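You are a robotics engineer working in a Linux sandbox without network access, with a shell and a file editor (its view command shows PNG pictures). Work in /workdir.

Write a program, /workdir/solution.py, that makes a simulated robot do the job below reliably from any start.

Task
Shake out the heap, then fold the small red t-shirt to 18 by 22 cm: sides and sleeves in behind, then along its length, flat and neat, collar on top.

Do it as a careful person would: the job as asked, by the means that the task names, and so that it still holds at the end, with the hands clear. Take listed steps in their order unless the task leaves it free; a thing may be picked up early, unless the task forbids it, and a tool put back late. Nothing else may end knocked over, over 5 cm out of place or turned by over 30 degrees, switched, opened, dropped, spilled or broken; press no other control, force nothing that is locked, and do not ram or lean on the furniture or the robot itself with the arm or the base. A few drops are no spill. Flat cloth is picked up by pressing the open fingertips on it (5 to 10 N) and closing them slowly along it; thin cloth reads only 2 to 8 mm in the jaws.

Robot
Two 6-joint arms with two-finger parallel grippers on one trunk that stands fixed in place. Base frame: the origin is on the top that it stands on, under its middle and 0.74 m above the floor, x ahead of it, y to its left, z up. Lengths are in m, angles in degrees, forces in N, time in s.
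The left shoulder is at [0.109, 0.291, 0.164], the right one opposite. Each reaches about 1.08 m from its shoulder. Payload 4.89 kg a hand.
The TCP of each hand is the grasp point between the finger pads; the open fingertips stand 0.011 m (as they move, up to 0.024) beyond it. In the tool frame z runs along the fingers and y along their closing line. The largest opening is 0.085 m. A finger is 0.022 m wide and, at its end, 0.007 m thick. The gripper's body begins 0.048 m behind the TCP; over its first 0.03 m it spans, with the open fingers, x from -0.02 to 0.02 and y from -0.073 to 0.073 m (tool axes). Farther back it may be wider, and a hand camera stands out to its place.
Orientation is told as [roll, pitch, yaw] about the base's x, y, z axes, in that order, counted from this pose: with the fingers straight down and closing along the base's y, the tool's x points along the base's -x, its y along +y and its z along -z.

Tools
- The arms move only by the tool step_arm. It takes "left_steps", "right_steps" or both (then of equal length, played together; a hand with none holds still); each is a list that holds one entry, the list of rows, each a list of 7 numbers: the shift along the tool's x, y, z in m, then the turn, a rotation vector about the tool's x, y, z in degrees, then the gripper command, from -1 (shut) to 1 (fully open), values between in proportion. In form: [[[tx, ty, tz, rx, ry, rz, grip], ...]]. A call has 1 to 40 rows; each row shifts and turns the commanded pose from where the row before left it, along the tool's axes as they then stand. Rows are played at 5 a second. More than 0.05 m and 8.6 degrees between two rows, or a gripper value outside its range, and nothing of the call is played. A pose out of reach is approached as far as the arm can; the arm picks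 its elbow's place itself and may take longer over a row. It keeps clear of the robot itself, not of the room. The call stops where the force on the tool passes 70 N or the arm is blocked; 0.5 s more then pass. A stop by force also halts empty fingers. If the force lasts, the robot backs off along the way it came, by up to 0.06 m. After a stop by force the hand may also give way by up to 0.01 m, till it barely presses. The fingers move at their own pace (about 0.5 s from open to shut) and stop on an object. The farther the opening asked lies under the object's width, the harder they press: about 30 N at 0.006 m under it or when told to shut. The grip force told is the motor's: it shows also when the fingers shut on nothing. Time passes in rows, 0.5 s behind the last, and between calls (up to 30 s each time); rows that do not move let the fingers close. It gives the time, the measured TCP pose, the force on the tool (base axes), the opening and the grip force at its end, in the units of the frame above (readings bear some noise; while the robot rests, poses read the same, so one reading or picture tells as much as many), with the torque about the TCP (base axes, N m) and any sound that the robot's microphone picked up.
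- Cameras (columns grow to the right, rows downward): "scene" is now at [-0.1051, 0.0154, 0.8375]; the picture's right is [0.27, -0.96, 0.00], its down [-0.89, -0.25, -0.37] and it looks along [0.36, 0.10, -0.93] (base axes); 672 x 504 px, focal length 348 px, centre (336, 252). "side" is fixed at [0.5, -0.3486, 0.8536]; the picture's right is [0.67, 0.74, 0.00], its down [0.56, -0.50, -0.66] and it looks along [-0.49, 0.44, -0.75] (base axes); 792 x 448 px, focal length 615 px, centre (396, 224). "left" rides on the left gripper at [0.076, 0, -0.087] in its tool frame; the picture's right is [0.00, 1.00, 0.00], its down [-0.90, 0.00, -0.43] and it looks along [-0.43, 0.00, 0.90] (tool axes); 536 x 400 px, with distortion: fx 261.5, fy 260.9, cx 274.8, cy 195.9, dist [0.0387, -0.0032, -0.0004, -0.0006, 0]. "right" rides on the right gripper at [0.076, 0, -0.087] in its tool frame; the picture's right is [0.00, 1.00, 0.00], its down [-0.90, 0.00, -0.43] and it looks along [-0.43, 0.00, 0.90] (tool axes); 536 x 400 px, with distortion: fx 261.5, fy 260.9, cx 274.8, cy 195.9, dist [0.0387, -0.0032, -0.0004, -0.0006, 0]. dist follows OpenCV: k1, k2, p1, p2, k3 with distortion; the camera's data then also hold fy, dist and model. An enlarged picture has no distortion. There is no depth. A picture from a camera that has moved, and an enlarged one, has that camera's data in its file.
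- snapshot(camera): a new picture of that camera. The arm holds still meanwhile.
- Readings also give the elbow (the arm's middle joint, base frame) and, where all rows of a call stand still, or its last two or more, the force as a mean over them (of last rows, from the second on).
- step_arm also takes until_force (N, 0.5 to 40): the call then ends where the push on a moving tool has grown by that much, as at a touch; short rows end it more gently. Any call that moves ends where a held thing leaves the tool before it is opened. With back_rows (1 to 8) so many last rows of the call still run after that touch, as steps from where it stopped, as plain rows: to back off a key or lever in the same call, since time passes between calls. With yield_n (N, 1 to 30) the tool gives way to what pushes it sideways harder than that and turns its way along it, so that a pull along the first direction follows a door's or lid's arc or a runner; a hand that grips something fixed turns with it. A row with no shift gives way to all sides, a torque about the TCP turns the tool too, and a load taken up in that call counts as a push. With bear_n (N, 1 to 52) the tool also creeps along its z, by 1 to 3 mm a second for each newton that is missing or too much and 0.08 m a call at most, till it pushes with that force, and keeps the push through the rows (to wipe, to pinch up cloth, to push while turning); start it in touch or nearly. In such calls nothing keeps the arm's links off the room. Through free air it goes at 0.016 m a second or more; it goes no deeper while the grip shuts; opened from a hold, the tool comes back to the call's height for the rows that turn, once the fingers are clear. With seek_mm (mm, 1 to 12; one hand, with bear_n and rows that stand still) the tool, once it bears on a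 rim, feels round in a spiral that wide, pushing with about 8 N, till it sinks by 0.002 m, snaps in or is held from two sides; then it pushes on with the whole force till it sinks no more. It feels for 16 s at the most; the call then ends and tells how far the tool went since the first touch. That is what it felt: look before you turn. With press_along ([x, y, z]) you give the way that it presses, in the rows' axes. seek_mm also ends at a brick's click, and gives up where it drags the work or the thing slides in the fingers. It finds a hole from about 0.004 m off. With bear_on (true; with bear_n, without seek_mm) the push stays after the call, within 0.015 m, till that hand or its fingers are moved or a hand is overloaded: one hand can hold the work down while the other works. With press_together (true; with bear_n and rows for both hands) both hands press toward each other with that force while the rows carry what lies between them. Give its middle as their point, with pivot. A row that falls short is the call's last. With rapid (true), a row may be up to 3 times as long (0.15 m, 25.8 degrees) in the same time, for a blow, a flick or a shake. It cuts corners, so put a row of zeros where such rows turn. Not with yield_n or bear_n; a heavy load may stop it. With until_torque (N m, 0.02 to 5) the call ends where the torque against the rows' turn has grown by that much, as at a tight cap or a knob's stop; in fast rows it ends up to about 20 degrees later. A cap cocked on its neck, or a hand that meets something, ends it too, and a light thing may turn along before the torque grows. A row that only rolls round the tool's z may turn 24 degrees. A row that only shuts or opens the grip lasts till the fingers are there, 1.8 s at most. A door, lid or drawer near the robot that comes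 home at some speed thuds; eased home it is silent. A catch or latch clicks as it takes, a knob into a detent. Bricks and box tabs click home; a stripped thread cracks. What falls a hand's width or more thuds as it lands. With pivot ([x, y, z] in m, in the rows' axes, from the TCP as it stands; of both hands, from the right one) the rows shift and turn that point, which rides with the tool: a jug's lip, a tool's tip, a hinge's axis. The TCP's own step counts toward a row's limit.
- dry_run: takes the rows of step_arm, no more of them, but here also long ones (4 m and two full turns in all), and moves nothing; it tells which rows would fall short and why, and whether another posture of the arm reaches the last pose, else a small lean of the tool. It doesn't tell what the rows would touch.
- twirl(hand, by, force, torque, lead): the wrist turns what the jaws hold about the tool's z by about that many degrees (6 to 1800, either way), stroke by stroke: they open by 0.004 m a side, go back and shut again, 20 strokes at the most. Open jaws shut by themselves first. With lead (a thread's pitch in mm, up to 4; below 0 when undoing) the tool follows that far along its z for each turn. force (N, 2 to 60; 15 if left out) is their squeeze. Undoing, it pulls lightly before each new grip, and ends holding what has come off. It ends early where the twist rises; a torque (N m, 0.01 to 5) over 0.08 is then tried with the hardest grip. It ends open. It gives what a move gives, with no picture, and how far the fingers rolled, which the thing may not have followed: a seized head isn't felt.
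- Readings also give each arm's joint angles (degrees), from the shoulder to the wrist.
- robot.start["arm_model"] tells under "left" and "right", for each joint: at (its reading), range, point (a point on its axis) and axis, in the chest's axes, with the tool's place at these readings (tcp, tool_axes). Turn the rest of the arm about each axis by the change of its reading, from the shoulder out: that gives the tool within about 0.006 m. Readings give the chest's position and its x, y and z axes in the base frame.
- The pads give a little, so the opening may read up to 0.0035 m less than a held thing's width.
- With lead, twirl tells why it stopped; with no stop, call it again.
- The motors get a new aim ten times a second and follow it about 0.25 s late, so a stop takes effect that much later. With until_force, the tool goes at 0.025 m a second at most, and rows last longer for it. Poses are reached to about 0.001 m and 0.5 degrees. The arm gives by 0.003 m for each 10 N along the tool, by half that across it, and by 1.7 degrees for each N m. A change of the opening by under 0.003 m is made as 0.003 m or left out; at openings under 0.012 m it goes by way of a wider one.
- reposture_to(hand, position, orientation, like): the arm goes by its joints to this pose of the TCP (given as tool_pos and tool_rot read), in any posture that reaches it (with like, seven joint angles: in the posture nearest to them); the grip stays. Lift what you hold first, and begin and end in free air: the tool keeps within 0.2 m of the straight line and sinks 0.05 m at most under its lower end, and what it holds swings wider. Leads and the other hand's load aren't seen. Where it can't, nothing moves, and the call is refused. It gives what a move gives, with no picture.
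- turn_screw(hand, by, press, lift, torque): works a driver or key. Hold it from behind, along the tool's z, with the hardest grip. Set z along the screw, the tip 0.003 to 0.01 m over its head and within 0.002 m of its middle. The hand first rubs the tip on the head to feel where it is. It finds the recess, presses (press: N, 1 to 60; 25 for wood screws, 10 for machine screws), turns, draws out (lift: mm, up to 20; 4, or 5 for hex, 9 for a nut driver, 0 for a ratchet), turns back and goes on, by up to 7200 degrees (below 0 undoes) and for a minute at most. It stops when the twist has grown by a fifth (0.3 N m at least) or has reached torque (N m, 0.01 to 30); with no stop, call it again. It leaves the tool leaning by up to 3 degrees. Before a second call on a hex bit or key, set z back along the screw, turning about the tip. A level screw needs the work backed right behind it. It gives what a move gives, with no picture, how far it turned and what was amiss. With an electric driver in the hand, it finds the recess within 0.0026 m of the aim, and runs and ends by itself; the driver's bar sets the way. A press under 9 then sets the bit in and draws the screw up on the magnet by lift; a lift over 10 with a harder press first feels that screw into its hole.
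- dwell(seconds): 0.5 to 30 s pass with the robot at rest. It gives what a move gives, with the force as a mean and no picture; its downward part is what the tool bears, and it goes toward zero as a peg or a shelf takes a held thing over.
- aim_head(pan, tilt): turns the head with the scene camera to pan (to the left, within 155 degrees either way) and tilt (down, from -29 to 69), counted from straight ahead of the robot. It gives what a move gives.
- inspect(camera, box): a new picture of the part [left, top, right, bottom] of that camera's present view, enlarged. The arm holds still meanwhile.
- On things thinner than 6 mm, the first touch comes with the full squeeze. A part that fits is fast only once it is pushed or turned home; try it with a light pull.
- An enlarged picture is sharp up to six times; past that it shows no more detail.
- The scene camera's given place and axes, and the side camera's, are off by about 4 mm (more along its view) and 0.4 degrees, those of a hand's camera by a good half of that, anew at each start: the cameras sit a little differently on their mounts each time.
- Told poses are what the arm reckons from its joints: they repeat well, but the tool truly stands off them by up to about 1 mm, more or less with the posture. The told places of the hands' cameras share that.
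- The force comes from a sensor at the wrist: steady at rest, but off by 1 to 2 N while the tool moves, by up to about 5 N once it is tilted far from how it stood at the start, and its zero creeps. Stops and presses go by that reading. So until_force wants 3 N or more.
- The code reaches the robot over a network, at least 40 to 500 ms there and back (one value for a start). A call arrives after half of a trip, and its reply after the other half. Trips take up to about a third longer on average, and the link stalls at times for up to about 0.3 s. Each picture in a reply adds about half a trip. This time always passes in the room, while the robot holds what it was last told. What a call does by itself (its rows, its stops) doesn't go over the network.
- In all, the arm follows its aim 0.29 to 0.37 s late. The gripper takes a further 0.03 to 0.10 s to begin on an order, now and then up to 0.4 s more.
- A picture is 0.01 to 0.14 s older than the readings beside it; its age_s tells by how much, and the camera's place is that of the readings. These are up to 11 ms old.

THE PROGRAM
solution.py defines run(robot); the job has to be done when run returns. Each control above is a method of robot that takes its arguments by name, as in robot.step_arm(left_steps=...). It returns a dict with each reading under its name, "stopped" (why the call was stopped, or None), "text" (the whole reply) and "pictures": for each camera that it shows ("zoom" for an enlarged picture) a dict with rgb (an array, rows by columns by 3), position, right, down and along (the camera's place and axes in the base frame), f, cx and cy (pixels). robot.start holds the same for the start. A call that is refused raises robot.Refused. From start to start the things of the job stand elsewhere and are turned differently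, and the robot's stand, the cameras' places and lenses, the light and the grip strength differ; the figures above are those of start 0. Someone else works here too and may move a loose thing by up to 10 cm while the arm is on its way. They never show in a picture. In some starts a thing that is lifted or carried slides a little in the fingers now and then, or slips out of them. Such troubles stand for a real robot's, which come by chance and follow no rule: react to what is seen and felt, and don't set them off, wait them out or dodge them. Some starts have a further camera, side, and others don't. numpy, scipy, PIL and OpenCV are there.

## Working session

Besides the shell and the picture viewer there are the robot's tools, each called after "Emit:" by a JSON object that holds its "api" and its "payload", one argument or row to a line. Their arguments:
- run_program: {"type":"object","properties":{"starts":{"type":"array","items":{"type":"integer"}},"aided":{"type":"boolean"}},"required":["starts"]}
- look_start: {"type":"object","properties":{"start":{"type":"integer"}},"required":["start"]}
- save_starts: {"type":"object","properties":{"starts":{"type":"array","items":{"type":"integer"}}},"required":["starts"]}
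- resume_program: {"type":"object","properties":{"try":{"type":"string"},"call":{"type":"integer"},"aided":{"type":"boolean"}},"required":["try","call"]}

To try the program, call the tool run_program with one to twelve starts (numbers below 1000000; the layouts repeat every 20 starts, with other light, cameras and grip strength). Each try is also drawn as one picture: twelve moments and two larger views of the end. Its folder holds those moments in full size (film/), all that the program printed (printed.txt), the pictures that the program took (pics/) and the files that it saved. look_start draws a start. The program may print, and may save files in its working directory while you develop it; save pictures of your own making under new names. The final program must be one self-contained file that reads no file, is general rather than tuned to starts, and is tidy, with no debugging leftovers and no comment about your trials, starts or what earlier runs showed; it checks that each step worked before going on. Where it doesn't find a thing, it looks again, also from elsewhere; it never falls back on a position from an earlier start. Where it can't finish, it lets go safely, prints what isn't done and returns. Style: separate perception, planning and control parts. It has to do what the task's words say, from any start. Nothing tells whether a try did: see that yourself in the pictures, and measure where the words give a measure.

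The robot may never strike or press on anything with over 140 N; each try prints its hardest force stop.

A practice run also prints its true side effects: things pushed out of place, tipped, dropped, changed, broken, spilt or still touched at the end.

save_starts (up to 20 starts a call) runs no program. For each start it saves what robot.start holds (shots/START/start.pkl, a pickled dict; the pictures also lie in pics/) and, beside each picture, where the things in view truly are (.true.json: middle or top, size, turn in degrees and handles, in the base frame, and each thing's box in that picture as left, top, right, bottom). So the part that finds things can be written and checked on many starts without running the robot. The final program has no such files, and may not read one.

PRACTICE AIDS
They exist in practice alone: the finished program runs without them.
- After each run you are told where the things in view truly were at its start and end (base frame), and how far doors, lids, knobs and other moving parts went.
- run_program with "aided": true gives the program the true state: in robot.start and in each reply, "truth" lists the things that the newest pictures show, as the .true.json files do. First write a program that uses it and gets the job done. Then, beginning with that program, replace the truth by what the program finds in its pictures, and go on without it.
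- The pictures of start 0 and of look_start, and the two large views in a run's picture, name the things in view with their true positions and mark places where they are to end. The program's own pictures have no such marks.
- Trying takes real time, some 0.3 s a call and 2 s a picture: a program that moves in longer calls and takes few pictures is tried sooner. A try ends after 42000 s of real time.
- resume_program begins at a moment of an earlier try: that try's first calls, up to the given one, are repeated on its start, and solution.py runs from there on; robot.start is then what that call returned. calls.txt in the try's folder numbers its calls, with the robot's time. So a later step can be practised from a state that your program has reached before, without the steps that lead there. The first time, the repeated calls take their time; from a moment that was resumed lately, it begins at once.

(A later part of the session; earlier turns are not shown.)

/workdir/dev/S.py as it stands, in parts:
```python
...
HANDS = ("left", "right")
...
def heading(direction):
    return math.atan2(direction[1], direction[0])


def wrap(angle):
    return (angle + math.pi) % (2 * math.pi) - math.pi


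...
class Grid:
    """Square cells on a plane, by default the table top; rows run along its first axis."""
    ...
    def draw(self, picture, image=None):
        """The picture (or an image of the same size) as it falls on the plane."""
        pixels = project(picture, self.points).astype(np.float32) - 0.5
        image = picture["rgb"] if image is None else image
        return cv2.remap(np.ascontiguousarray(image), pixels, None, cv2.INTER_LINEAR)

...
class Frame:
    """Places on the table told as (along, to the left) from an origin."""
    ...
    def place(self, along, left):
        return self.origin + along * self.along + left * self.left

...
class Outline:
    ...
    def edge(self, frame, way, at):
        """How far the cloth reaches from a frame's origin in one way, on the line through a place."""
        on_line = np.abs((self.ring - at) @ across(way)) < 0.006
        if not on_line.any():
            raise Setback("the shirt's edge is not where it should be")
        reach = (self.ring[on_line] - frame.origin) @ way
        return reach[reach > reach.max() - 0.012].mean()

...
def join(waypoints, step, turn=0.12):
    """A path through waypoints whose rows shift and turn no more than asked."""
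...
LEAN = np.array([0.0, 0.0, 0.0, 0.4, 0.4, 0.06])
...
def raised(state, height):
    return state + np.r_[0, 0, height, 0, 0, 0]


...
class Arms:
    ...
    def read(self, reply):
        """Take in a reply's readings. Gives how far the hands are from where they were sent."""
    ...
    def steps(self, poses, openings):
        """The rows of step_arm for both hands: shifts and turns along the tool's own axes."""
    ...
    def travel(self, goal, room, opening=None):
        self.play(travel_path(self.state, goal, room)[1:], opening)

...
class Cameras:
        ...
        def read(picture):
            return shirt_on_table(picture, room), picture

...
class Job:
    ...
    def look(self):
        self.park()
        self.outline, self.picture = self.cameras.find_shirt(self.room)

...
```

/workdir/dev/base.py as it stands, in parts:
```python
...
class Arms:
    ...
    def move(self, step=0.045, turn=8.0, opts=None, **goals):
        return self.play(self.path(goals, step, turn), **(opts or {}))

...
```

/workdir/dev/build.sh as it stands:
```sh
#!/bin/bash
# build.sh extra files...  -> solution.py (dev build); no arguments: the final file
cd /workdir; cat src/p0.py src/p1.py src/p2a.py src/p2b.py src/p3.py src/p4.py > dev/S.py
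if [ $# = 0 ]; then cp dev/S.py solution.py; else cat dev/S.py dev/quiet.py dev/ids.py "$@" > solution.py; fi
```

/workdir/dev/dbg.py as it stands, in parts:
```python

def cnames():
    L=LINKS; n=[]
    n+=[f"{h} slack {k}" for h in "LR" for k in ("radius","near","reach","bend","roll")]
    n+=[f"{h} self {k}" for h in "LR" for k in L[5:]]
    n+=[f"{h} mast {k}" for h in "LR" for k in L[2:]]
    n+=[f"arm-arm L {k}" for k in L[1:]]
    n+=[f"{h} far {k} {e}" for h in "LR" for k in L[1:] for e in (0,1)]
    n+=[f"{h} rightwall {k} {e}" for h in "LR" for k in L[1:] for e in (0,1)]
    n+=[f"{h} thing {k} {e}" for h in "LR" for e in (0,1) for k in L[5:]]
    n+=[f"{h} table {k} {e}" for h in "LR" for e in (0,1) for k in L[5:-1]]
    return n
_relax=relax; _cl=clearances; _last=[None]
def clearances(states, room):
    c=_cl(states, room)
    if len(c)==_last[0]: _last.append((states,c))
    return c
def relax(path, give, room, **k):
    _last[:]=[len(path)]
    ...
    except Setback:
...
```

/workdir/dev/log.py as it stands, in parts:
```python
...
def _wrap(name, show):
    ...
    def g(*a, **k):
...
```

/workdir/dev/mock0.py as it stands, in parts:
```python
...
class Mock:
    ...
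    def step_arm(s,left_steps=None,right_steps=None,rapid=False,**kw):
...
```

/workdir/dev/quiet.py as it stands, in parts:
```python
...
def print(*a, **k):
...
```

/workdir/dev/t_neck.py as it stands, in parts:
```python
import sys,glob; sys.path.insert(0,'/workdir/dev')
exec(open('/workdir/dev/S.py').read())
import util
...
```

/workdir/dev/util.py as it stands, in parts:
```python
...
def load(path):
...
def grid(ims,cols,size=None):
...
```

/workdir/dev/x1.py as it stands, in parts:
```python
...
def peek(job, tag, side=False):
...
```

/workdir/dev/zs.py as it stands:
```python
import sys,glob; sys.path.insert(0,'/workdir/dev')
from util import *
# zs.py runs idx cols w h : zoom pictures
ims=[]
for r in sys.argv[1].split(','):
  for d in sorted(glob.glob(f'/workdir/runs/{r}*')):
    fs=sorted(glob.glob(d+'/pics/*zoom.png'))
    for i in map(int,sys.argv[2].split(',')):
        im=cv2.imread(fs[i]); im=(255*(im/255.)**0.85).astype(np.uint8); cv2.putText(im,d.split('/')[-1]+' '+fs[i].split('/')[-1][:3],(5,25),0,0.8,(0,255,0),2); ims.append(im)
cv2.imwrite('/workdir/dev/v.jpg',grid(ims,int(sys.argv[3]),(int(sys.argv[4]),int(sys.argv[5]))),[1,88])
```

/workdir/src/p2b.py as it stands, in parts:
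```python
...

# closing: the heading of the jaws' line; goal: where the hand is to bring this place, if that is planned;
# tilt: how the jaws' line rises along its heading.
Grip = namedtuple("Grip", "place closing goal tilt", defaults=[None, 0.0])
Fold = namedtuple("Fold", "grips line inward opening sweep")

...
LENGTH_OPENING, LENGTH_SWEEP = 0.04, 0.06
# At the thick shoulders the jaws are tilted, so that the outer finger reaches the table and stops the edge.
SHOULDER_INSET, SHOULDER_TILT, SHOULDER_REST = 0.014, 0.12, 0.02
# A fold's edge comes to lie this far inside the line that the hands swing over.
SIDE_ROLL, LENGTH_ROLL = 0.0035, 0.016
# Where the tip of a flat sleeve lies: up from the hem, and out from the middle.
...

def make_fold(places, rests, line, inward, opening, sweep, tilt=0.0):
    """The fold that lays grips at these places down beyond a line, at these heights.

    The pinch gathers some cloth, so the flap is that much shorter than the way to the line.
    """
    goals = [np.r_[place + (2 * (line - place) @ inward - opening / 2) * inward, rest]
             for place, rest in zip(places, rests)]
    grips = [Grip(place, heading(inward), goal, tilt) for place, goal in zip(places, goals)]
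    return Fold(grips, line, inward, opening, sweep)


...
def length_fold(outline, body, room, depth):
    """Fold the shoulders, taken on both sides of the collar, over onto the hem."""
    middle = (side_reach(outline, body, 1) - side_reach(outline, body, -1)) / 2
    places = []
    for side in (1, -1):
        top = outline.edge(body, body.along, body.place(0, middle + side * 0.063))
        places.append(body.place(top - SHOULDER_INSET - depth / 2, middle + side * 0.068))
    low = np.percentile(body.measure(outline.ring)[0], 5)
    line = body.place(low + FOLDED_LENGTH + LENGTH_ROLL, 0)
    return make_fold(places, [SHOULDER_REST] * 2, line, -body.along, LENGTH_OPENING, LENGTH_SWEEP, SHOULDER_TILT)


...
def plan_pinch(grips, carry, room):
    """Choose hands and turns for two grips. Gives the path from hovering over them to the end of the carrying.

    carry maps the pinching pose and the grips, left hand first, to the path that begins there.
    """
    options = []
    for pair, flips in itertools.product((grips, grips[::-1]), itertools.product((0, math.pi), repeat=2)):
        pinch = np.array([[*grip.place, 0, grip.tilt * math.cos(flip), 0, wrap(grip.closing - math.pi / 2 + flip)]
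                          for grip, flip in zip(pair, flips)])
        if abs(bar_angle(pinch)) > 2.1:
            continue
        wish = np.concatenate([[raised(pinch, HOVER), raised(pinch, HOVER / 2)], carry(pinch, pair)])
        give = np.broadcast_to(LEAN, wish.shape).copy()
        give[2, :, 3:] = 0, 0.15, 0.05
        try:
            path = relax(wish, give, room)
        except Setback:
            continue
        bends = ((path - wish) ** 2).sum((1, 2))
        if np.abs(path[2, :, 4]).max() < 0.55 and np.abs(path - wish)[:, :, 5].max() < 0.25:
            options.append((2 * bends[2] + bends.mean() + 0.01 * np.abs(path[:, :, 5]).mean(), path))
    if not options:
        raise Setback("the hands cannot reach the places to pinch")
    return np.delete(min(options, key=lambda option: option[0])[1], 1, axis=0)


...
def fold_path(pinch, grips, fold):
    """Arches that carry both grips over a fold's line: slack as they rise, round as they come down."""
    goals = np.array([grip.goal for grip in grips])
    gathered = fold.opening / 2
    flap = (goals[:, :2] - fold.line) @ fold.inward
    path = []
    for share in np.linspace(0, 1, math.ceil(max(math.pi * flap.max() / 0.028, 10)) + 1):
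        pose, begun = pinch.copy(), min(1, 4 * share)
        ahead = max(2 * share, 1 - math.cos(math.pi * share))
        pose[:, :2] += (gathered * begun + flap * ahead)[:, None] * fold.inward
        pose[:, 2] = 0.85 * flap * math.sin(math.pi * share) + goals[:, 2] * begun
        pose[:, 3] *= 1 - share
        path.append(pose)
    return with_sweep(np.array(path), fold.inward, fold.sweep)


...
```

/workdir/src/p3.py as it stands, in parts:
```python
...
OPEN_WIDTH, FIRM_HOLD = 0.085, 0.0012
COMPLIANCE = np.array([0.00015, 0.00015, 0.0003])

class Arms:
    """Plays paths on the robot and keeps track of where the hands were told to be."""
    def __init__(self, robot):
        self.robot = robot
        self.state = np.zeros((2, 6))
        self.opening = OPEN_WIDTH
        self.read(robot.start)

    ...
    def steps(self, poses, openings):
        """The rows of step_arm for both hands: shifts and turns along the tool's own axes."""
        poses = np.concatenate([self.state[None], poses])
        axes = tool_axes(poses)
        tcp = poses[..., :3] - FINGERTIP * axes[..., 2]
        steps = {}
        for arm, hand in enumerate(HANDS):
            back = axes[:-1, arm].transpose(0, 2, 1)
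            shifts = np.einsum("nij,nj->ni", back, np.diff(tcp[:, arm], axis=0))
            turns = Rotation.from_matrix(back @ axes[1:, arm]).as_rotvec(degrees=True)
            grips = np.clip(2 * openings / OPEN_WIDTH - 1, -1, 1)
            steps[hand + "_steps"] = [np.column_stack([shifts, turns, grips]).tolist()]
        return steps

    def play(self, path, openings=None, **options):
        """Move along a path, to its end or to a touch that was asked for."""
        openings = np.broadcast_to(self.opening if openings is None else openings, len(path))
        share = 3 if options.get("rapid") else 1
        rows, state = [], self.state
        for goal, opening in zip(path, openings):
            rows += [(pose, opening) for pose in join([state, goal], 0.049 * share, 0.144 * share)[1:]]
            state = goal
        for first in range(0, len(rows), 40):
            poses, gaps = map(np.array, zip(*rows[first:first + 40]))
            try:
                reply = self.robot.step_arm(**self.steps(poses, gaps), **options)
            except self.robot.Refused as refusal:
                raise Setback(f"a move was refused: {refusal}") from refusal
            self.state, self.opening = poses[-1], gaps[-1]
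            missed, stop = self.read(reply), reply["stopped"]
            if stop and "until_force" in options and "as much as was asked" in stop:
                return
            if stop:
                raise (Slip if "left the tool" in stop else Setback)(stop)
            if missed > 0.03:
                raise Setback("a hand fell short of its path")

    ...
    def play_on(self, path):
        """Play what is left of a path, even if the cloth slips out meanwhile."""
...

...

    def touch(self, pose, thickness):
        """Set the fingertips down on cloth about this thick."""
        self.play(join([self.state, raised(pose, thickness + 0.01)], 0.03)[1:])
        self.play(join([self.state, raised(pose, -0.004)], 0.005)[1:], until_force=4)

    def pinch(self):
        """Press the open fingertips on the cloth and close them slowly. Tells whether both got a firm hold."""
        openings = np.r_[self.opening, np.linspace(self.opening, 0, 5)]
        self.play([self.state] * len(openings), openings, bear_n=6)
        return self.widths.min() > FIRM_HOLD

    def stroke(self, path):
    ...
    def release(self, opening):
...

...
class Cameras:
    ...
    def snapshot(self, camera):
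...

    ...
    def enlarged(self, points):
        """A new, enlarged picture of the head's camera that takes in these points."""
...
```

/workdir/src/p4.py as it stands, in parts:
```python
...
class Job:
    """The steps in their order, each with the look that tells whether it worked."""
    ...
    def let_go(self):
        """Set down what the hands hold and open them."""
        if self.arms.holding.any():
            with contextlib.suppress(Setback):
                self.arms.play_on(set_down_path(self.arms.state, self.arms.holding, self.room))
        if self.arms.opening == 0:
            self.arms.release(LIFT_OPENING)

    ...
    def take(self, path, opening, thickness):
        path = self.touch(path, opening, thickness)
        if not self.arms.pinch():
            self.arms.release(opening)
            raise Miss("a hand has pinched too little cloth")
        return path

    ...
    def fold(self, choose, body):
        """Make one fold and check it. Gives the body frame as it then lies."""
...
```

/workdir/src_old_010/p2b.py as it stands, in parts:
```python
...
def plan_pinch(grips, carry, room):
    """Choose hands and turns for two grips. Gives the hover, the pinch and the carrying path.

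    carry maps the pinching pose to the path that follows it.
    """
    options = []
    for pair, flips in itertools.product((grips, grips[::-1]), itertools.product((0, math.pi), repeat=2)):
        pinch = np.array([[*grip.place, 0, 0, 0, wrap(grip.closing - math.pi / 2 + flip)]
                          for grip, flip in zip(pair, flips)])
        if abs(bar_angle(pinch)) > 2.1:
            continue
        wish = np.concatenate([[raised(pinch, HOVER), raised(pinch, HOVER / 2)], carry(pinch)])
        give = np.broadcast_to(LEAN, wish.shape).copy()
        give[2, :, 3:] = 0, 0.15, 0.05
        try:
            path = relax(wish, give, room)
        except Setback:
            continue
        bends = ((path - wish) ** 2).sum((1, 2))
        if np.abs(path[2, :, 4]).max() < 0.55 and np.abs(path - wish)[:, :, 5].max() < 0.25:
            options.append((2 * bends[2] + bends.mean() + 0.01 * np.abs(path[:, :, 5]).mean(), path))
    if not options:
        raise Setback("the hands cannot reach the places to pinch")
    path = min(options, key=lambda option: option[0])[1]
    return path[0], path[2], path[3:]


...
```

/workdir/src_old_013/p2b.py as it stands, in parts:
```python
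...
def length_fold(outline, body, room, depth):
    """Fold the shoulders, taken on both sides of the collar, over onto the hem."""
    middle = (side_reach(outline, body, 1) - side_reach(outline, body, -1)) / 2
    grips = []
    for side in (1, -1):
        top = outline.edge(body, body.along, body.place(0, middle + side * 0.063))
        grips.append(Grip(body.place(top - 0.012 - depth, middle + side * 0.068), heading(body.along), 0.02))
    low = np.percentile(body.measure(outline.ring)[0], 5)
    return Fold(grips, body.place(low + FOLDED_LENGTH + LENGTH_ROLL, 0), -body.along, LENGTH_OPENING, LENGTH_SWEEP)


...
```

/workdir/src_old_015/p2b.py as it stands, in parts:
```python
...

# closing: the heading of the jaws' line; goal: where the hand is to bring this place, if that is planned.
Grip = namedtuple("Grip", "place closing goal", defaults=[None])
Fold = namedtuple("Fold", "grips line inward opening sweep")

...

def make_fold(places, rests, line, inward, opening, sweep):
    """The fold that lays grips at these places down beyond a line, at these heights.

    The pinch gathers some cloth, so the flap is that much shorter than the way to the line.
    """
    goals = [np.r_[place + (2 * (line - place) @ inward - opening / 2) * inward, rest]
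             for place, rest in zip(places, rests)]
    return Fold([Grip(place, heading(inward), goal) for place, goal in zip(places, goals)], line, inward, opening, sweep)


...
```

```bash
cd /workdir; python3 dev/zs.py 020 1,2,4,5 2 600 420; grep "^size\|SETB" runs/020*/log.txt; grep TRUTH runs/020*/log.txt | tail -1
```

```text
size (0.18535888195037842, 0.21329979598522186, 0.9530500251774539) 0.0010256410256410256
   TRUTH {'centre': [0.353, -0.088, 0.015], 'corners': [[0.269, -0.199, 0.007], [0.441, -0.198, 0.005], [0.432, 0.012, 0.015], [0.267, -0.001, 0.018]], 'top_z': 0.049, 'own_corners': [[0.364, -0.189, 0.015], [0.335, -0.192, 0.016], [0.393, -0.099, 0.029], [0.418, -0.074, 0.009]], 'lies_open': 0.25, 'neck': [0.352, -0.161, 0.042]}
```

View /workdir/dev/v.jpg

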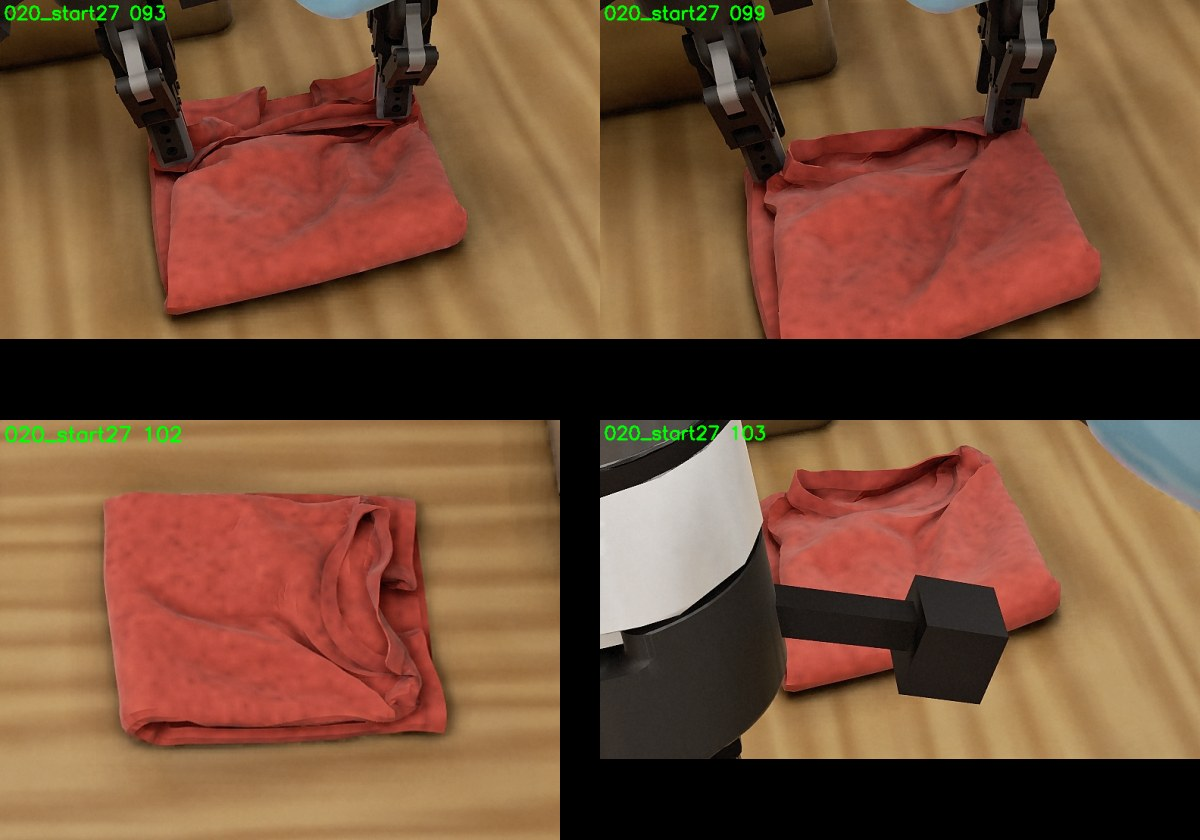

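```bash
cd /workdir; for d in $(ls -d runs/013_* | sort -t t -k3 -n); do echo -n "$d "; grep TRUTH $d/log.txt | grep -o "'top_z': [0-9.]*" | cut -d' ' -f2 | uniq | tail -8 | tr '\n' ' '; grep -c "TAIL FAILED" $d/log.txt; done;  for d in $(ls -d runs/014_* runs/015_*); do echo -n "$d "; grep TRUTH $d/log.txt | grep -o "'top_z': [0-9.]*" | cut -d' ' -f2 | uniq | tail -6 | tr '\n' ' '; echo; done; python3 - <<'E'
import json
print(json.load(open('/workdir/shots/0/pics/000_scene.true.json')))
E
```

```text
runs/013_start0 0.111 0.541 0.027 0.543 0.034 0.039 0.043 0
runs/013_start1 0.536 0.034 0.539 0.027 0.546 0.026 0.031 0.037 0
runs/013_start2 0.111 0.54 0.028 0.544 0.033 0.032 0.036 0.047 0
runs/013_start3 0.541 0.034 0.538 0.033 0.038 0.042 0.041 0.037 0
runs/013_start4 0.544 0.03 0.541 0.032 0.539 0.03 0.036 0.039 0
runs/013_start5 0.034 0.538 0.021 0.539 0.032 0.031 0.043 0.044 0
runs/013_start6 0.034 0.538 0.025 0.543 0.033 0.04 0.045 0.039 0
runs/013_start7 0.111 0.543 0.031 0.542 0.028 0.031 0.042 0.048 0
runs/013_start8 0.111 0.542 0.031 0.542 0.028 0.032 0.036 0.047 0
runs/013_start9 0.034 0.537 0.035 0.542 0.03 0.029 0.039 0.037 0
runs/013_start10 0.54 0.03 0.543 0.03 0.034 0.032 0.064 0.052 0
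runs/013_start11 0.034 0.541 0.03 0.539 0.031 0.033 0.035 0.042 0
runs/014_start0 0.544 0.032 0.021 0.033 0.038 0.041 
runs/014_start10 0.036 0.544 0.028 0.02 0.038 0.037 
runs/014_start12 0.548 0.026 0.545 0.027 0.039 0.053 
runs/014_start13 0.027 0.543 0.029 0.034 0.039 0.036 
runs/014_start14 0.548 0.035 0.02 0.027 0.037 0.044 
runs/014_start15 0.031 0.544 0.023 0.03 0.027 0.041 
runs/014_start16 0.541 0.038 0.024 0.04 0.039 0.047 
runs/014_start17 0.024 0.543 0.028 0.029 0.03 0.049 
runs/014_start18 0.03 0.54 0.031 0.032 0.042 0.043 
runs/014_start19 0.026 0.02 0.022 0.03 0.031 0.04 
runs/014_start2 0.538 0.026 0.541 0.024 0.026 0.034 
runs/014_start7 0.026 0.017 0.029 0.037 0.036 0.04 
runs/015_start0 0.537 0.032 0.026 0.024 0.03 0.041 
runs/015_start1 0.54 0.031 0.02 0.036 0.048 0.041 
runs/015_start10 0.04 0.541 0.04 0.033 0.035 0.045 
runs/015_start12 0.545 0.034 0.026 0.03 0.034 0.048 
runs/015_start13 0.542 0.042 0.546 0.052 0.541 0.05 
runs/015_start15 0.535 0.032 0.024 0.032 0.033 0.044 
runs/015_start2 0.544 0.027 0.081 0.556 0.059 0.544 
runs/015_start3 0.543 0.038 0.022 0.035 0.029 0.053 
runs/015_start4 0.111 0.539 0.035 0.542 0.065 
runs/015_start5 0.024 0.544 0.025 0.024 0.033 0.043 
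runs/015_start7 0.029 0.022 0.033 0.045 0.042 0.041 
runs/015_start8 0.028 0.022 0.023 0.026 0.054 0.057 
{'time_s': 0.0, 'things': [{'name': 'small red t-shirt', 'centre': [0.188, 0.07, 0.032], 'corners': [[0.236, -0.047, 0.008], [0.286, 0.026, 0.002], [0.117, 0.17, 0.004], [0.087, 0.121, 0.004]], 'top_z': 0.111, 'own_corners': [[0.109, 0.066, 0.001], [0.181, 0.075, 0.001], [0.237, -0.028, 0.001], [0.133, 0.147, 0.001]], 'lies_open': 0.2, 'neck': [0.272, 0.048, 0.005], 'box': [299, 226, 396, 301]}, {'name': 'welcome sign', 'centre': [0.567, -0.114, 0.025], 'size': [0.3, 0.036, 0.05], 'yaw': -90.0, 'tilt': 0, 'foot_top_z': [0.0, 0.05], 'box': [390, 132, 504, 177]}]}
```

```bash
cd /workdir; tail -12 runs/020_start27/calls.txt; cat > dev/x2.py <<'E'
def hands_at(job, left, right, yaws):
    return np.array([[*left, 0, 0, yaws[0]], [*right, 0, 0, yaws[1]]])
def only(arms, hand, poses, opening, **options):
    st = arms.steps(np.array(poses), np.full(len(poses), opening))
    r = arms.robot.step_arm(**{hand + "_steps": st[hand + "_steps"]}, **options); arms.state = np.array(poses[-1]); arms.read(r); return r
def experiment(job, body):
    arms = job.arms
    c, (a, b), ang = cv2.minAreaRect(job.outline.ring.astype(np.float32))
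    L = max(a, b); body = Frame(body.origin - [0.005, 0], body.along)
    yaw = wrap(2 * (heading(body.left) - math.pi / 2)) / 2
    anchor = body.place(L - 0.035, 0)
    for n, side in enumerate((1, -1)):
        s0, s1 = body.place(0.075, side * 0.05), body.place(0.0, side * 0.062)
        wish = np.array([hands_at(job, (*anchor, za), (*p, z), (yaw, yaw)) for p, z, za in ((s0, 0.06, 0.06 if n == 0 else 0.0), (s0, 0.0, 0.0), (s1, 0.0, 0.0))])
        if n: wish[:, 0] = arms.state[0]
        give = np.broadcast_to(LEAN, wish.shape).copy()
        if n: give[:, 0] = 0
        path = relax(wish, give, job.room); print(np.degrees(path[:, :, 3:]).round().tolist())
        if n == 0:
            arms.travel(path[0], job.room, 0.03)
            only(arms, "left", [arms.state] * 2, 0.085)
            down = arms.state.copy(); down[0] = path[1, 0]
            only(arms, "left", join([arms.state, down], 0.006)[1:], 0.085, until_force=4)
            only(arms, "left", [arms.state] * 2, 0.085, bear_n=12, bear_on=True)
        else:
            up = arms.state.copy(); up[1, 2] = 0.06; goal = up.copy(); goal[1] = path[0, 1]
            only(arms, "right", join([arms.state, up, goal], 0.03)[1:], 0.03)
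        down = arms.state.copy(); down[1] = path[1, 1]
        only(arms, "right", join([arms.state, down], 0.006)[1:], 0.03, until_force=3)
        end = arms.state.copy(); end[1, :2] = path[2, 1, :2]
        only(arms, "right", join([arms.state, end], 0.012)[1:], 0.03, bear_n=2)
        peek(job, "stroke", True)
    up = raised(arms.state, 0.03); only(arms, "left", join([arms.state, up], 0.02)[1:], 0.085); 
    job.look()
E
dev/build.sh dev/tap.py dev/dbg.py dev/log.py dev/x1.py dev/x2.py; python3 -c "import solution"
```

```text
71 163.6 s snapshot
72 163.9 s snapshot
73 164.1 s inspect
74 165.6 s step_arm
75 167.4 s step_arm
76 167.6 s snapshot
77 167.8 s snapshot
78 168.1 s inspect
79 173.1 s step_arm
80 173.3 s inspect
81 173.6 s inspect
82 173.9 s inspect
```

Emit:
{"api": "resume_program", "payload": {
  "try": "020_start27",
  "call": 79,
  "aided": true
}}

```text
start 27: the program ran to its end; ended at 209 s after 27 calls; force stops 0; side effects: none; picture: runs/021_start27/film.png
truly, at the start (base frame, m): small red t-shirt middle [0.238, 0.07, 0.032], its own corners (two of the hem, then the upper outer ends) [[0.159, 0.066, 0.001], [0.231, 0.075, 0.001], [0.287, -0.028, 0.001], [0.183, 0.147, 0.001]], the middle of its top edge [0.322, 0.048, 0.005], 20% lying open; welcome sign middle [0.617, -0.114, 0.025], turned -90.0 degrees
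truly, at the end (base frame, m): small red t-shirt middle [0.345, 0.061, 0.012], its own corners (two of the hem, then the upper outer ends) [[0.309, -0.125, 0.015], [0.309, -0.028, 0.019], [0.31, 0.292, 0.006], [0.393, -0.008, 0.035]], the middle of its top edge [0.375, 0.14, 0.03], 47% lying open; ironing basket middle [0.523, -0.416, 0.045], turned -1.0 degrees; welcome sign middle [0.617, -0.114, 0.025], turned -90.0 degrees
```

```bash
cd /workdir; python3 dev/zs.py 021 1,2,-2,-1 2 600 420; grep -v "DBG\|snapshot\|inspect" runs/021*/log.txt | cut -c1-190; cat runs/021*/printed.txt
```

```text
   TRUTH {'centre': [0.353, -0.088, 0.015], 'corners': [[0.269, -0.199, 0.007], [0.441, -0.198, 0.005], [0.432, 0.012, 0.015], [0.267, -0.001, 0.018]], 'top_z': 0.049, 'own_corners': [[0.364
#1 aim_head  {'pan': 0, 'tilt': 58} real 4 clock 174.3 
   TRUTH {'centre': [0.353, -0.088, 0.015], 'corners': [[0.269, -0.199, 0.007], [0.441, -0.198, 0.005], [0.432, 0.012, 0.015], [0.267, -0.001, 0.018]], 'top_z': 0.049, 'own_corners': [[0.364
#3 step_arm 3 {} real 5 clock 176.4 
      l [0.4501, 0.4098, 0.2449] [0.0, -0.1, -0.8] F [0.1, -0.4, 0.6] w 0.0851 0.0
      r [0.4501, -0.2997, 0.245] [0.1, -0.1, 91.5] F [-0.2, -0.1, 0.4] w 0.0851 0.1
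   TRUTH {'centre': [0.353, -0.088, 0.015], 'corners': [[0.269, -0.199, 0.007], [0.441, -0.198, 0.005], [0.432, 0.012, 0.015], [0.267, -0.001, 0.018]], 'top_z': 0.049, 'own_corners': [[0.364
[[[-5.0, 17.0, -89.0], [10.0, 7.0, -88.0]], [[-5.0, 17.0, -89.0], [10.0, 7.0, -88.0]], [[-5.0, 15.0, -89.0], [6.0, 5.0, -88.0]]]
#5 step_arm 29 {} real 24 clock 183.7 
      l [0.3486, -0.0264, 0.0833] [-5.0, 16.8, -89.4] F [1.5, -0.3, 0.4] w 0.0305 0.1
      r [0.301, -0.1293, 0.0844] [9.8, 6.9, -87.9] F [-0.1, -0.6, 0.3] w 0.0305 0.2
#6 step_arm 2 {} real 7 clock 185.3 
      l [0.3488, -0.0259, 0.0831] [-5.0, 16.8, -89.4] F [1.2, -0.3, 0.7] w 0.0848 0.0
      r [0.301, -0.1293, 0.0845] [9.7, 6.9, -87.8] F [-0.1, -0.3, 0.3] w 0.0305 0.1
#7 step_arm 10 {'until_force': 4} real 40 clock 188.5 
      l [0.3544, -0.028, 0.0251] [-4.9, 16.8, -89.3] F [0.6, 0.4, 3.4] w 0.0851 1.2
      r [0.301, -0.1293, 0.0845] [9.7, 6.9, -87.8] F [0.1, -0.3, 0.3] w 0.0305 0.0
#8 step_arm 2 {'bear_n': 12, 'bear_on': True} real 36 clock 189.7 
      l [0.3556, -0.0275, 0.0227] [-4.5, 16.6, -89.2] F [2.4, -0.3, 6.5] w 0.086 2.7
      r [0.301, -0.1293, 0.0845] [9.7, 6.9, -87.8] F [0.0, -0.3, 0.4] w 0.0305 0.0
#9 step_arm  {'until_force': 3} real 97 clock 192.7 stopped in row 11 (right hand): the force on the tool changed by as much as was asked; the commanded pose now lies on the row's line, as f
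      l [0.356, -0.027, 0.0204] [-4.0, 16.5, -89.0] F [3.7, -0.2, 12.1] w 0.0868 3.1
      r [0.3015, -0.1286, 0.0358] [9.7, 6.9, -87.8] F [-0.3, -1.0, 2.1] w 0.0305 0.1
#10 step_arm  {'bear_n': 2} real 77 clock 194.9 
      l [0.3538, -0.0311, 0.0201] [-4.6, 16.0, -88.1] F [-0.7, -15.4, 7.6] w 0.086 0.3
      r [0.2925, -0.1984, 0.0316] [10.0, 8.1, -87.8] F [3.1, 18.3, 2.4] w 0.0305 0.1
PEEK stroke
[[[-5.0, 17.0, -89.0], [-25.0, 16.0, -89.0]], [[-5.0, 17.0, -89.0], [-22.0, 18.0, -89.0]], [[-5.0, 17.0, -89.0], [-20.0, 17.0, -89.0]]]
#15 step_arm  {} real 54 clock 197.5 
      l [0.3545, -0.0291, 0.0203] [-4.8, 16.2, -88.7] F [0.7, -9.4, 8.6] w 0.086 0.1
      r [0.3259, -0.1814, 0.0829] [0.0, 9.8, -88.2] F [-0.3, 7.1, -2.2] w 0.0305 0.1
      TEXT ['right hand out of reach, approached as far as the arm can: row 4 (row 4: the arm would meet the other arm; short by 0.007 m and 2.0 degrees)']
#16 step_arm  {'until_force': 3} real 33 clock 198.5 
      l [0.3545, -0.0291, 0.0202] [-4.7, 16.2, -88.7] F [1.0, -9.2, 8.4] w 0.086 0.1
      r [0.3264, -0.1811, 0.0819] [-0.4, 10.1, -88.2] F [-0.4, 6.7, -2.1] w 0.0305 0.1
      TEXT ['right hand out of reach, approached as far as the arm can: row 1 (row 1: the arm would meet the other arm; short by 0.004 m and 1.0 degrees)']
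#17 step_arm  {'bear_n': 2} real 33 clock 199.5 
      l [0.3544, -0.0291, 0.0202] [-4.7, 16.2, -88.8] F [1.1, -9.1, 8.5] w 0.086 0.3
      r [0.3265, -0.181, 0.082] [-0.4, 10.0, -88.2] F [-0.4, 6.5, -2.1] w 0.0305 0.1
      TEXT ["right hand out of reach, approached as far as the arm can: row 1 (row 1: the arm would meet the robot's body; short by 0.012 m and 0.0 degrees)"]
PEEK stroke
#21 step_arm 2 {} real 43 clock 201.4 
      l [0.3539, -0.0273, 0.0462] [-5.2, 16.4, -88.8] F [1.6, -5.7, 0.5] w 0.0851 0.8
      r [0.3265, -0.1813, 0.0824] [-0.4, 9.9, -88.2] F [-0.2, 5.2, -0.6] w 0.0305 0.1
#22 step_arm 16 {} real 55 clock 203.2 stopped in row 4 (left hand): the held thing left the tool; the commanded pose is now the measured one
      l [0.3559, -0.0235, 0.1066] [-5.1, 15.2, -88.2] F [0.2, -9.0, 0.1] w 0.0305 0.5
      r [0.3299, -0.1806, 0.1069] [-0.2, 10.8, -88.5] F [0.9, 8.5, 0.7] w 0.03 0.1
#23 step_arm 1 {} real 36 clock 204.2 
      l [0.3576, -0.0207, 0.1372] [-5.6, 13.4, -87.7] F [0.1, -14.9, -0.6] w 0.0308 0.8
      r [0.3332, -0.1885, 0.1358] [-1.7, 15.5, -88.0] F [1.2, 15.1, 0.9] w 0.03 0.0
#24 step_arm 14 {} real 79 clock 207.8 
      l [0.4537, 0.4102, 0.2485] [0.1, 0.6, -88.5] F [-0.2, -0.1, 1.1] w 0.0305 0.2
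      r [0.4505, -0.2995, 0.2463] [-0.2, -0.4, -87.7] F [0.2, -0.3, 0.0] w 0.0305 0.1
   TRUTH {'centre': [0.345, 0.061, 0.012], 'corners': [[0.372, -0.155, 0.002], [0.436, 0.209, 0.003], [0.298, 0.293, 0.006], [0.245, -0.093, 0.004]], 'top_z': 0.055, 'own_corners': [[0.309, 
packet_size [0.2151, 0.4228, 0.794] cpu 0.0
size (0.21507161855697632, 0.422789990901947, 0.7940190106798002) 0.06222222222222222
   TRUTH {'centre': [0.345, 0.061, 0.012], 'corners': [[0.372, -0.155, 0.002], [0.436, 0.209, 0.003], [0.298, 0.293, 0.006], [0.245, -0.093, 0.004]], 'top_z': 0.055, 'own_corners': [[0.309, 
```

View /workdir/dev/v.jpg

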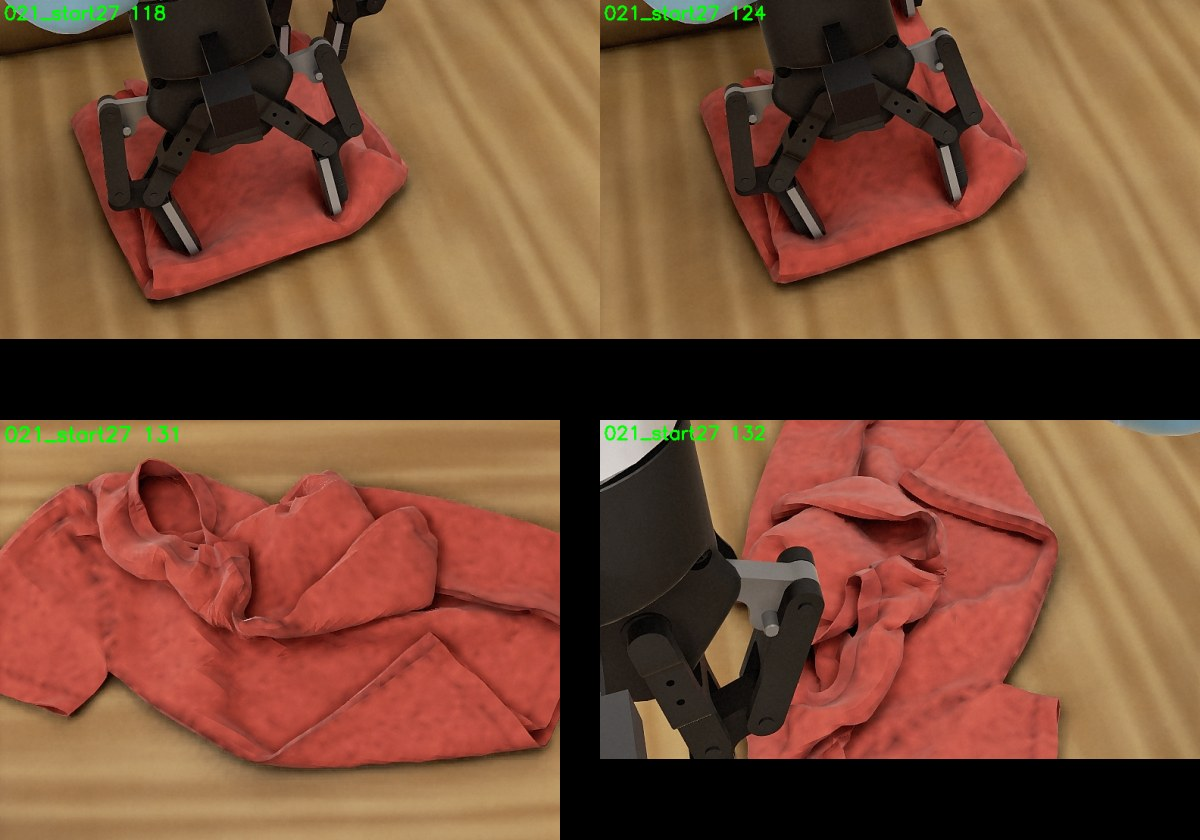

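```bash
cd /workdir; ls runs | tail -4; diff -r src src_old_018 && echo same; cat > dev/t_sh.py <<'E'
import sys,glob; sys.path.insert(0,'/workdir/dev')
exec(open('/workdir/dev/S.py').read())
import util
d='/workdir/runs/019_start27/pics/'; ims=[]
for f,z in (('078_zoom',0.004),('084_left',0.004),('085_right',0.004),('084_left',0.012),('085_right',0.012)):
    p=util.load(d+f); g=Grid((0.26,0.12),(0.47,0.25),0.0004,origin=(0,0,z)); im=g.draw(p)[...,::-1].copy()
    for c in ((0.2934-0.0014,0.2047),(0.4305+0.0012,0.1953)):
        for sg in (1,-1):
            q=np.array([[c[0]+v,c[1]+sg*(0.02+u)] for u,v in ((0,-.011),(0,.011),(.007,.011),(.007,-.011))])
            cv2.polylines(im,[((q-g.low)/g.cell)[:,::-1].round().astype(np.int32)],True,(255,255,0),1)
    im=im[::-1,::-1].copy(); cv2.putText(im,f+' %g'%z,(3,16),0,0.55,(0,255,0),2); ims.append(im)
cv2.imwrite('/workdir/dev/v.jpg',util.grid(ims,5),[1,90])
E
python3 dev/t_sh.py
```

```text
018_start31
019_start27
020_start27
021_start27
same
```

View /workdir/dev/v.jpg

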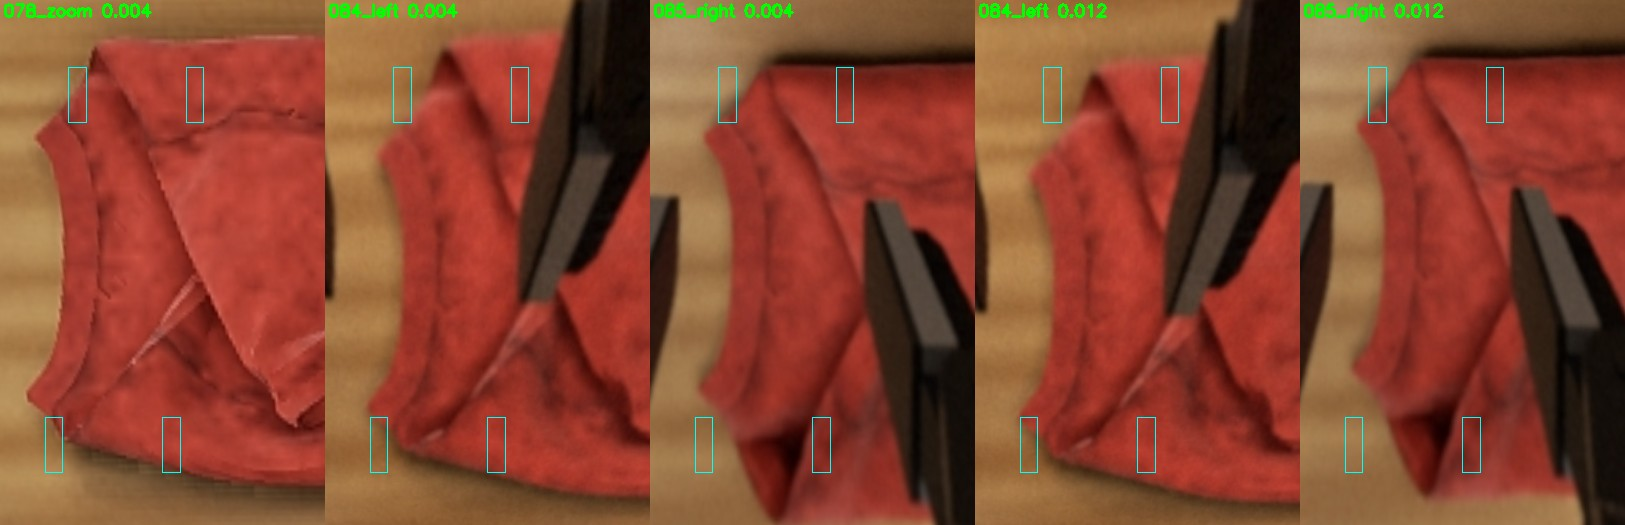

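```bash
cd /workdir; python3 - <<'E'
def sub(f, a, b):
    s=open(f).read(); assert s.count(a)==1,(f,a,s.count(a)); open(f,'w').write(s.replace(a,b))
f='src/p2b.py'
sub(f,'''# closing: the heading of the jaws' line; goal: where the hand is to bring this place, if that is planned;
# tilt: how the jaws' line rises along its heading.
Grip = namedtuple("Grip", "place closing goal tilt", defaults=[None, 0.0])
''','''# closing: the heading of the jaws' line; goal: where the hand is to bring this place, if that is planned.
Grip = namedtuple("Grip", "place closing goal", defaults=[None])
''')
sub(f,'''# At the thick shoulders the jaws are tilted, so that the outer finger reaches the table and stops the edge.
SHOULDER_INSET, SHOULDER_TILT, SHOULDER_REST = 0.014, 0.12, 0.02
''','''SHOULDER_INSET, SHOULDER_REST = 0.018, 0.02
''')
sub(f,"0.0035, 0.016","0.0035, 0.017")
sub(f,"opening, sweep, tilt=0.0):","opening, sweep):")
sub(f,"heading(inward), goal, tilt)","heading(inward), goal)")
sub(f,"LENGTH_SWEEP, SHOULDER_TILT)","LENGTH_SWEEP)")
sub(f,"[*grip.place, 0, grip.tilt * math.cos(flip), 0, wrap","[*grip.place, 0, 0, 0, wrap")
sub(f,"        pose[:, 3] *= 1 - share\n","")
f='src/p3.py'
sub(f,"        self.opening = OPEN_WIDTH\n","        self.opening = np.full(2, OPEN_WIDTH)\n")
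sub(f,"np.clip(2 * openings / OPEN_WIDTH - 1, -1, 1)","np.clip(2 * openings[:, arm] / OPEN_WIDTH - 1, -1, 1)")
sub(f,"else openings, len(path))","else openings, (len(path), 2))")
sub(f,'''    def touch(self, pose, thickness):
        """Set the fingertips down on cloth about this thick."""
        self.play(join([self.state, raised(pose, thickness + 0.01)], 0.03)[1:])
        self.play(join([self.state, raised(pose, -0.004)], 0.005)[1:], until_force=4)

    def pinch(self):
        """Press the open fingertips on the cloth and close them slowly. Tells whether both got a firm hold."""
        openings = np.r_[self.opening, np.linspace(self.opening, 0, 5)]
        self.play([self.state] * len(openings), openings, bear_n=6)
        return self.widths.min() > FIRM_HOLD
''','''    def move(self, hands, pose, step, **options):
        """Move the marked hands straight to their part of a pose."""
        self.play(join([self.state, np.where(hands[:, None], pose, self.state)], step)[1:], **options)

    def touch(self, pose, thickness, hands=BOTH):
        """Set the fingertips down on cloth about this thick."""
        self.move(hands, raised(pose, thickness + 0.01), 0.03)
        self.move(hands, raised(pose, -0.004), 0.005, until_force=4)

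    def pinch(self):
        """Press the open fingertips on the cloth and close them slowly. Marks the hands that got no firm hold."""
        openings = np.vstack([self.opening, np.linspace(self.opening, 0, 5)])
        self.play([self.state] * len(openings), openings, bear_n=6)
        self.play_on(self.state[None])
        return self.widths < FIRM_HOLD

    def reopen(self, hands, opening):
        """Open the marked hands just off the cloth, so that they do not rub it back."""
        with contextlib.suppress(Slip):
            self.move(hands, raised(self.state, 0.008), 0.01)
        self.release(opening * hands)
''')
sub(f,"COMPLIANCE = ","BOTH = np.array([True, True])\nCOMPLIANCE = ")
f='src/p4.py'
sub(f,"        if self.arms.opening == 0:\n","        if not self.arms.opening.all():\n")
sub(f,'''        path = self.touch(path, opening, thickness)
        if not self.arms.pinch():
            self.arms.release(opening)
''','''        """Pinch the cloth with both hands; one that misses tries once more, with a wider bite."""
        path = self.touch(path, opening, thickness)
        missed = self.arms.pinch()
        if missed.any():
            self.arms.reopen(missed, opening + 0.006)
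            self.arms.touch(path[0], thickness, missed)
            missed = self.arms.pinch()
        if missed.any():
            self.arms.release(opening)
''')
E
cat > dev/v17.py <<'E'

def variant(i):
    global SHOULDER_INSET, LENGTH_OPENING, SHOULDER_REST, MOST_LIFTS
    a, b, c = (.018, .04, .02), (.015, .04, .02), (.018, .04, .024)
    V = (a, b, c)[(i or 0) % 3]
    print("variant", i, V)
    SHOULDER_INSET, LENGTH_OPENING, SHOULDER_REST = V
    MOST_LIFTS = 6
_wrap("creased_share", lambda r, *a: round(float(r), 4))
_check = Job.check_packet
def check_packet(s, body):
    try:
        _check(s, body)
    except Setback as e:
        print("CHECK FAILED", e)
    c = s.outline.centre
    s.cameras.enlarged([[*(c + [a, b]), 0] for a in (-.15, .15) for b in (-.17, .17)])
Job.check_packet = check_packet
_carry_over = Job.carry_over
def carry_over(s, fold):
    if fold.sweep < 0.05: return _carry_over(s, fold)
    play = s.arms.play
    def seen(*a, **k):
        play(*a, **k)
        if "until_force" in k or s.arms.opening.max() < 0.035 and "bear_n" not in k: [s.cameras.snapshot(h) for h in HANDS]
    s.arms.play = seen
    try: _carry_over(s, fold)
    finally: del s.arms.play
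Job.carry_over = carry_over
_reopen = Arms.reopen
def reopen(s, hands, opening):
    print("REPINCH", hands, s.widths); _reopen(s, hands, opening)
Arms.reopen = reopen
E
cat > dev/t_rp.py <<'E'

_pinch = Arms.pinch; N = [0]
def pinch(s):
    r = _pinch(s); N[0] += 1
    return np.array([N[0] % 4 == 1, N[0] % 4 == 3])
Arms.pinch = pinch
E
mkdir -p /tmp/m0 /tmp/m1; dev/build.sh dev/tap.py dev/dbg.py dev/log.py dev/v17.py; dev/mk.sh "0 1 2" "4 5 6"; dev/build.sh dev/tap.py dev/dbg.py dev/log.py dev/v17.py dev/t_rp.py; dev/mk.sh "3" "10" 'Trying\|Setback\|folded\|FAILED\|Not done\|REPINCH'; grep -A22 -m1 REPINCH /tmp/m0/log.txt | cut -c1-150
```

```text
== mock 0 clock 148.4
== mock 1 clock 147.6
== mock 2 clock 148.0
The shirt is folded to 17.0 by 23.9 cm
The shirt is folded to 17.1 by 24.0 cm
The shirt is folded to 17.0 by 24.0 cm
== mock 4 clock 188.2
== mock 5 clock 184.8
== mock 6 clock 188.0
The shirt is folded to 17.1 by 24.1 cm
The shirt is folded to 17.0 by 24.0 cm
The shirt is folded to 17.0 by 24.1 cm
== mock 3 clock 183.8
REPINCH [ True False] [0.0035 0.0035]
REPINCH [False  True] [0.0035 0.0035]
REPINCH [ True False] [0.0035 0.0035]
REPINCH [False  True] [0.0035 0.0035]
REPINCH [ True False] [0.0035 0.0035]
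The shirt is folded to 17.1 by 24.0 cm
== mock 10 clock 230.8
REPINCH [ True False] [0.0035 0.0035]
REPINCH [False  True] [0.0035 0.0035]
REPINCH [ True False] [0.0035 0.0035]
REPINCH [False  True] [0.0035 0.0035]
REPINCH [ True False] [0.0035 0.0035]
REPINCH [False  True] [0.0035 0.0035]
The shirt is folded to 17.0 by 24.0 cm
REPINCH [ True False] [0.0035 0.0035]
#12 step_arm 1 {} real 0 clock 13.6 
      l [0.1923, 0.1524, 0.0335] [0.0, 0.0, 90.5] F [0.0, 0.0, 0.0] w 0.0035 0.1
      r [0.3002, -0.0288, 0.0255] [0.1, -0.2, -60.0] F [0.0, 0.0, 0.0] w 0.0035 0.0
#13 step_arm 2 {} real 0 clock 14.8 
      l [0.1923, 0.1524, 0.0335] [0.0, 0.0, 90.5] F [0.0, 0.0, 0.0] w 0.046 0.1
      r [0.3002, -0.0288, 0.0255] [0.1, -0.2, -60.0] F [0.0, 0.0, 0.0] w 0.0 0.0
#14 step_arm 1 {} real 0 clock 15.8 
      l [0.1923, 0.1524, 0.0497] [0.0, 0.0, 90.5] F [0.0, 0.0, 0.0] w 0.046 0.1
      r [0.3002, -0.0288, 0.0255] [0.1, -0.2, -60.0] F [0.0, 0.0, 0.0] w 0.0 0.0
#15 step_arm 6 {'until_force': 4} real 0 clock 16.8 the force on the tool changed by as much as was asked
      l [0.1923, 0.1524, 0.0449] [0.0, 0.0, 90.5] F [0.0, 0.0, 0.0] w 0.046 0.1
      r [0.3002, -0.0288, 0.0255] [0.1, -0.2, -60.0] F [0.0, 0.0, 0.0] w 0.0 0.0
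#16 step_arm 6 {'bear_n': 6} real 0 clock 18.8 
      l [0.1923, 0.1524, 0.0449] [0.0, 0.0, 90.5] F [0.0, 0.0, 0.0] w 0.0035 0.1
      r [0.3002, -0.0288, 0.0255] [0.1, -0.2, -60.0] F [0.0, 0.0, 0.0] w 0.0035 0.0
#17 step_arm 1 {} real 0 clock 19.8 
      l [0.1923, 0.1524, 0.0449] [0.0, 0.0, 90.5] F [0.0, 0.0, 0.0] w 0.0035 0.1
      r [0.3002, -0.0288, 0.0255] [0.1, -0.2, -60.0] F [0.0, 0.0, 0.0] w 0.0035 0.0
#18 step_arm 16 {} real 0 clock 23.8 
      l [0.4, 0.1558, 0.5447] [0.0, 0.0, 59.7] F [0.0, 0.0, 0.0] w 0.0035 0.1
      r [0.3981, -0.0546, 0.5451] [0.2, -0.1, -90.7] F [0.0, 0.0, 0.0] w 0.0035 0.0
#19 step_arm 33 {'until_force': 3} real 0 clock 29.4 the force on the tool changed by as much as was asked
```

```bash
cd /workdir; dev/build.sh dev/tap.py dev/dbg.py dev/log.py dev/v17.py; python3 -c "import solution"
```

```text
(no output)
```

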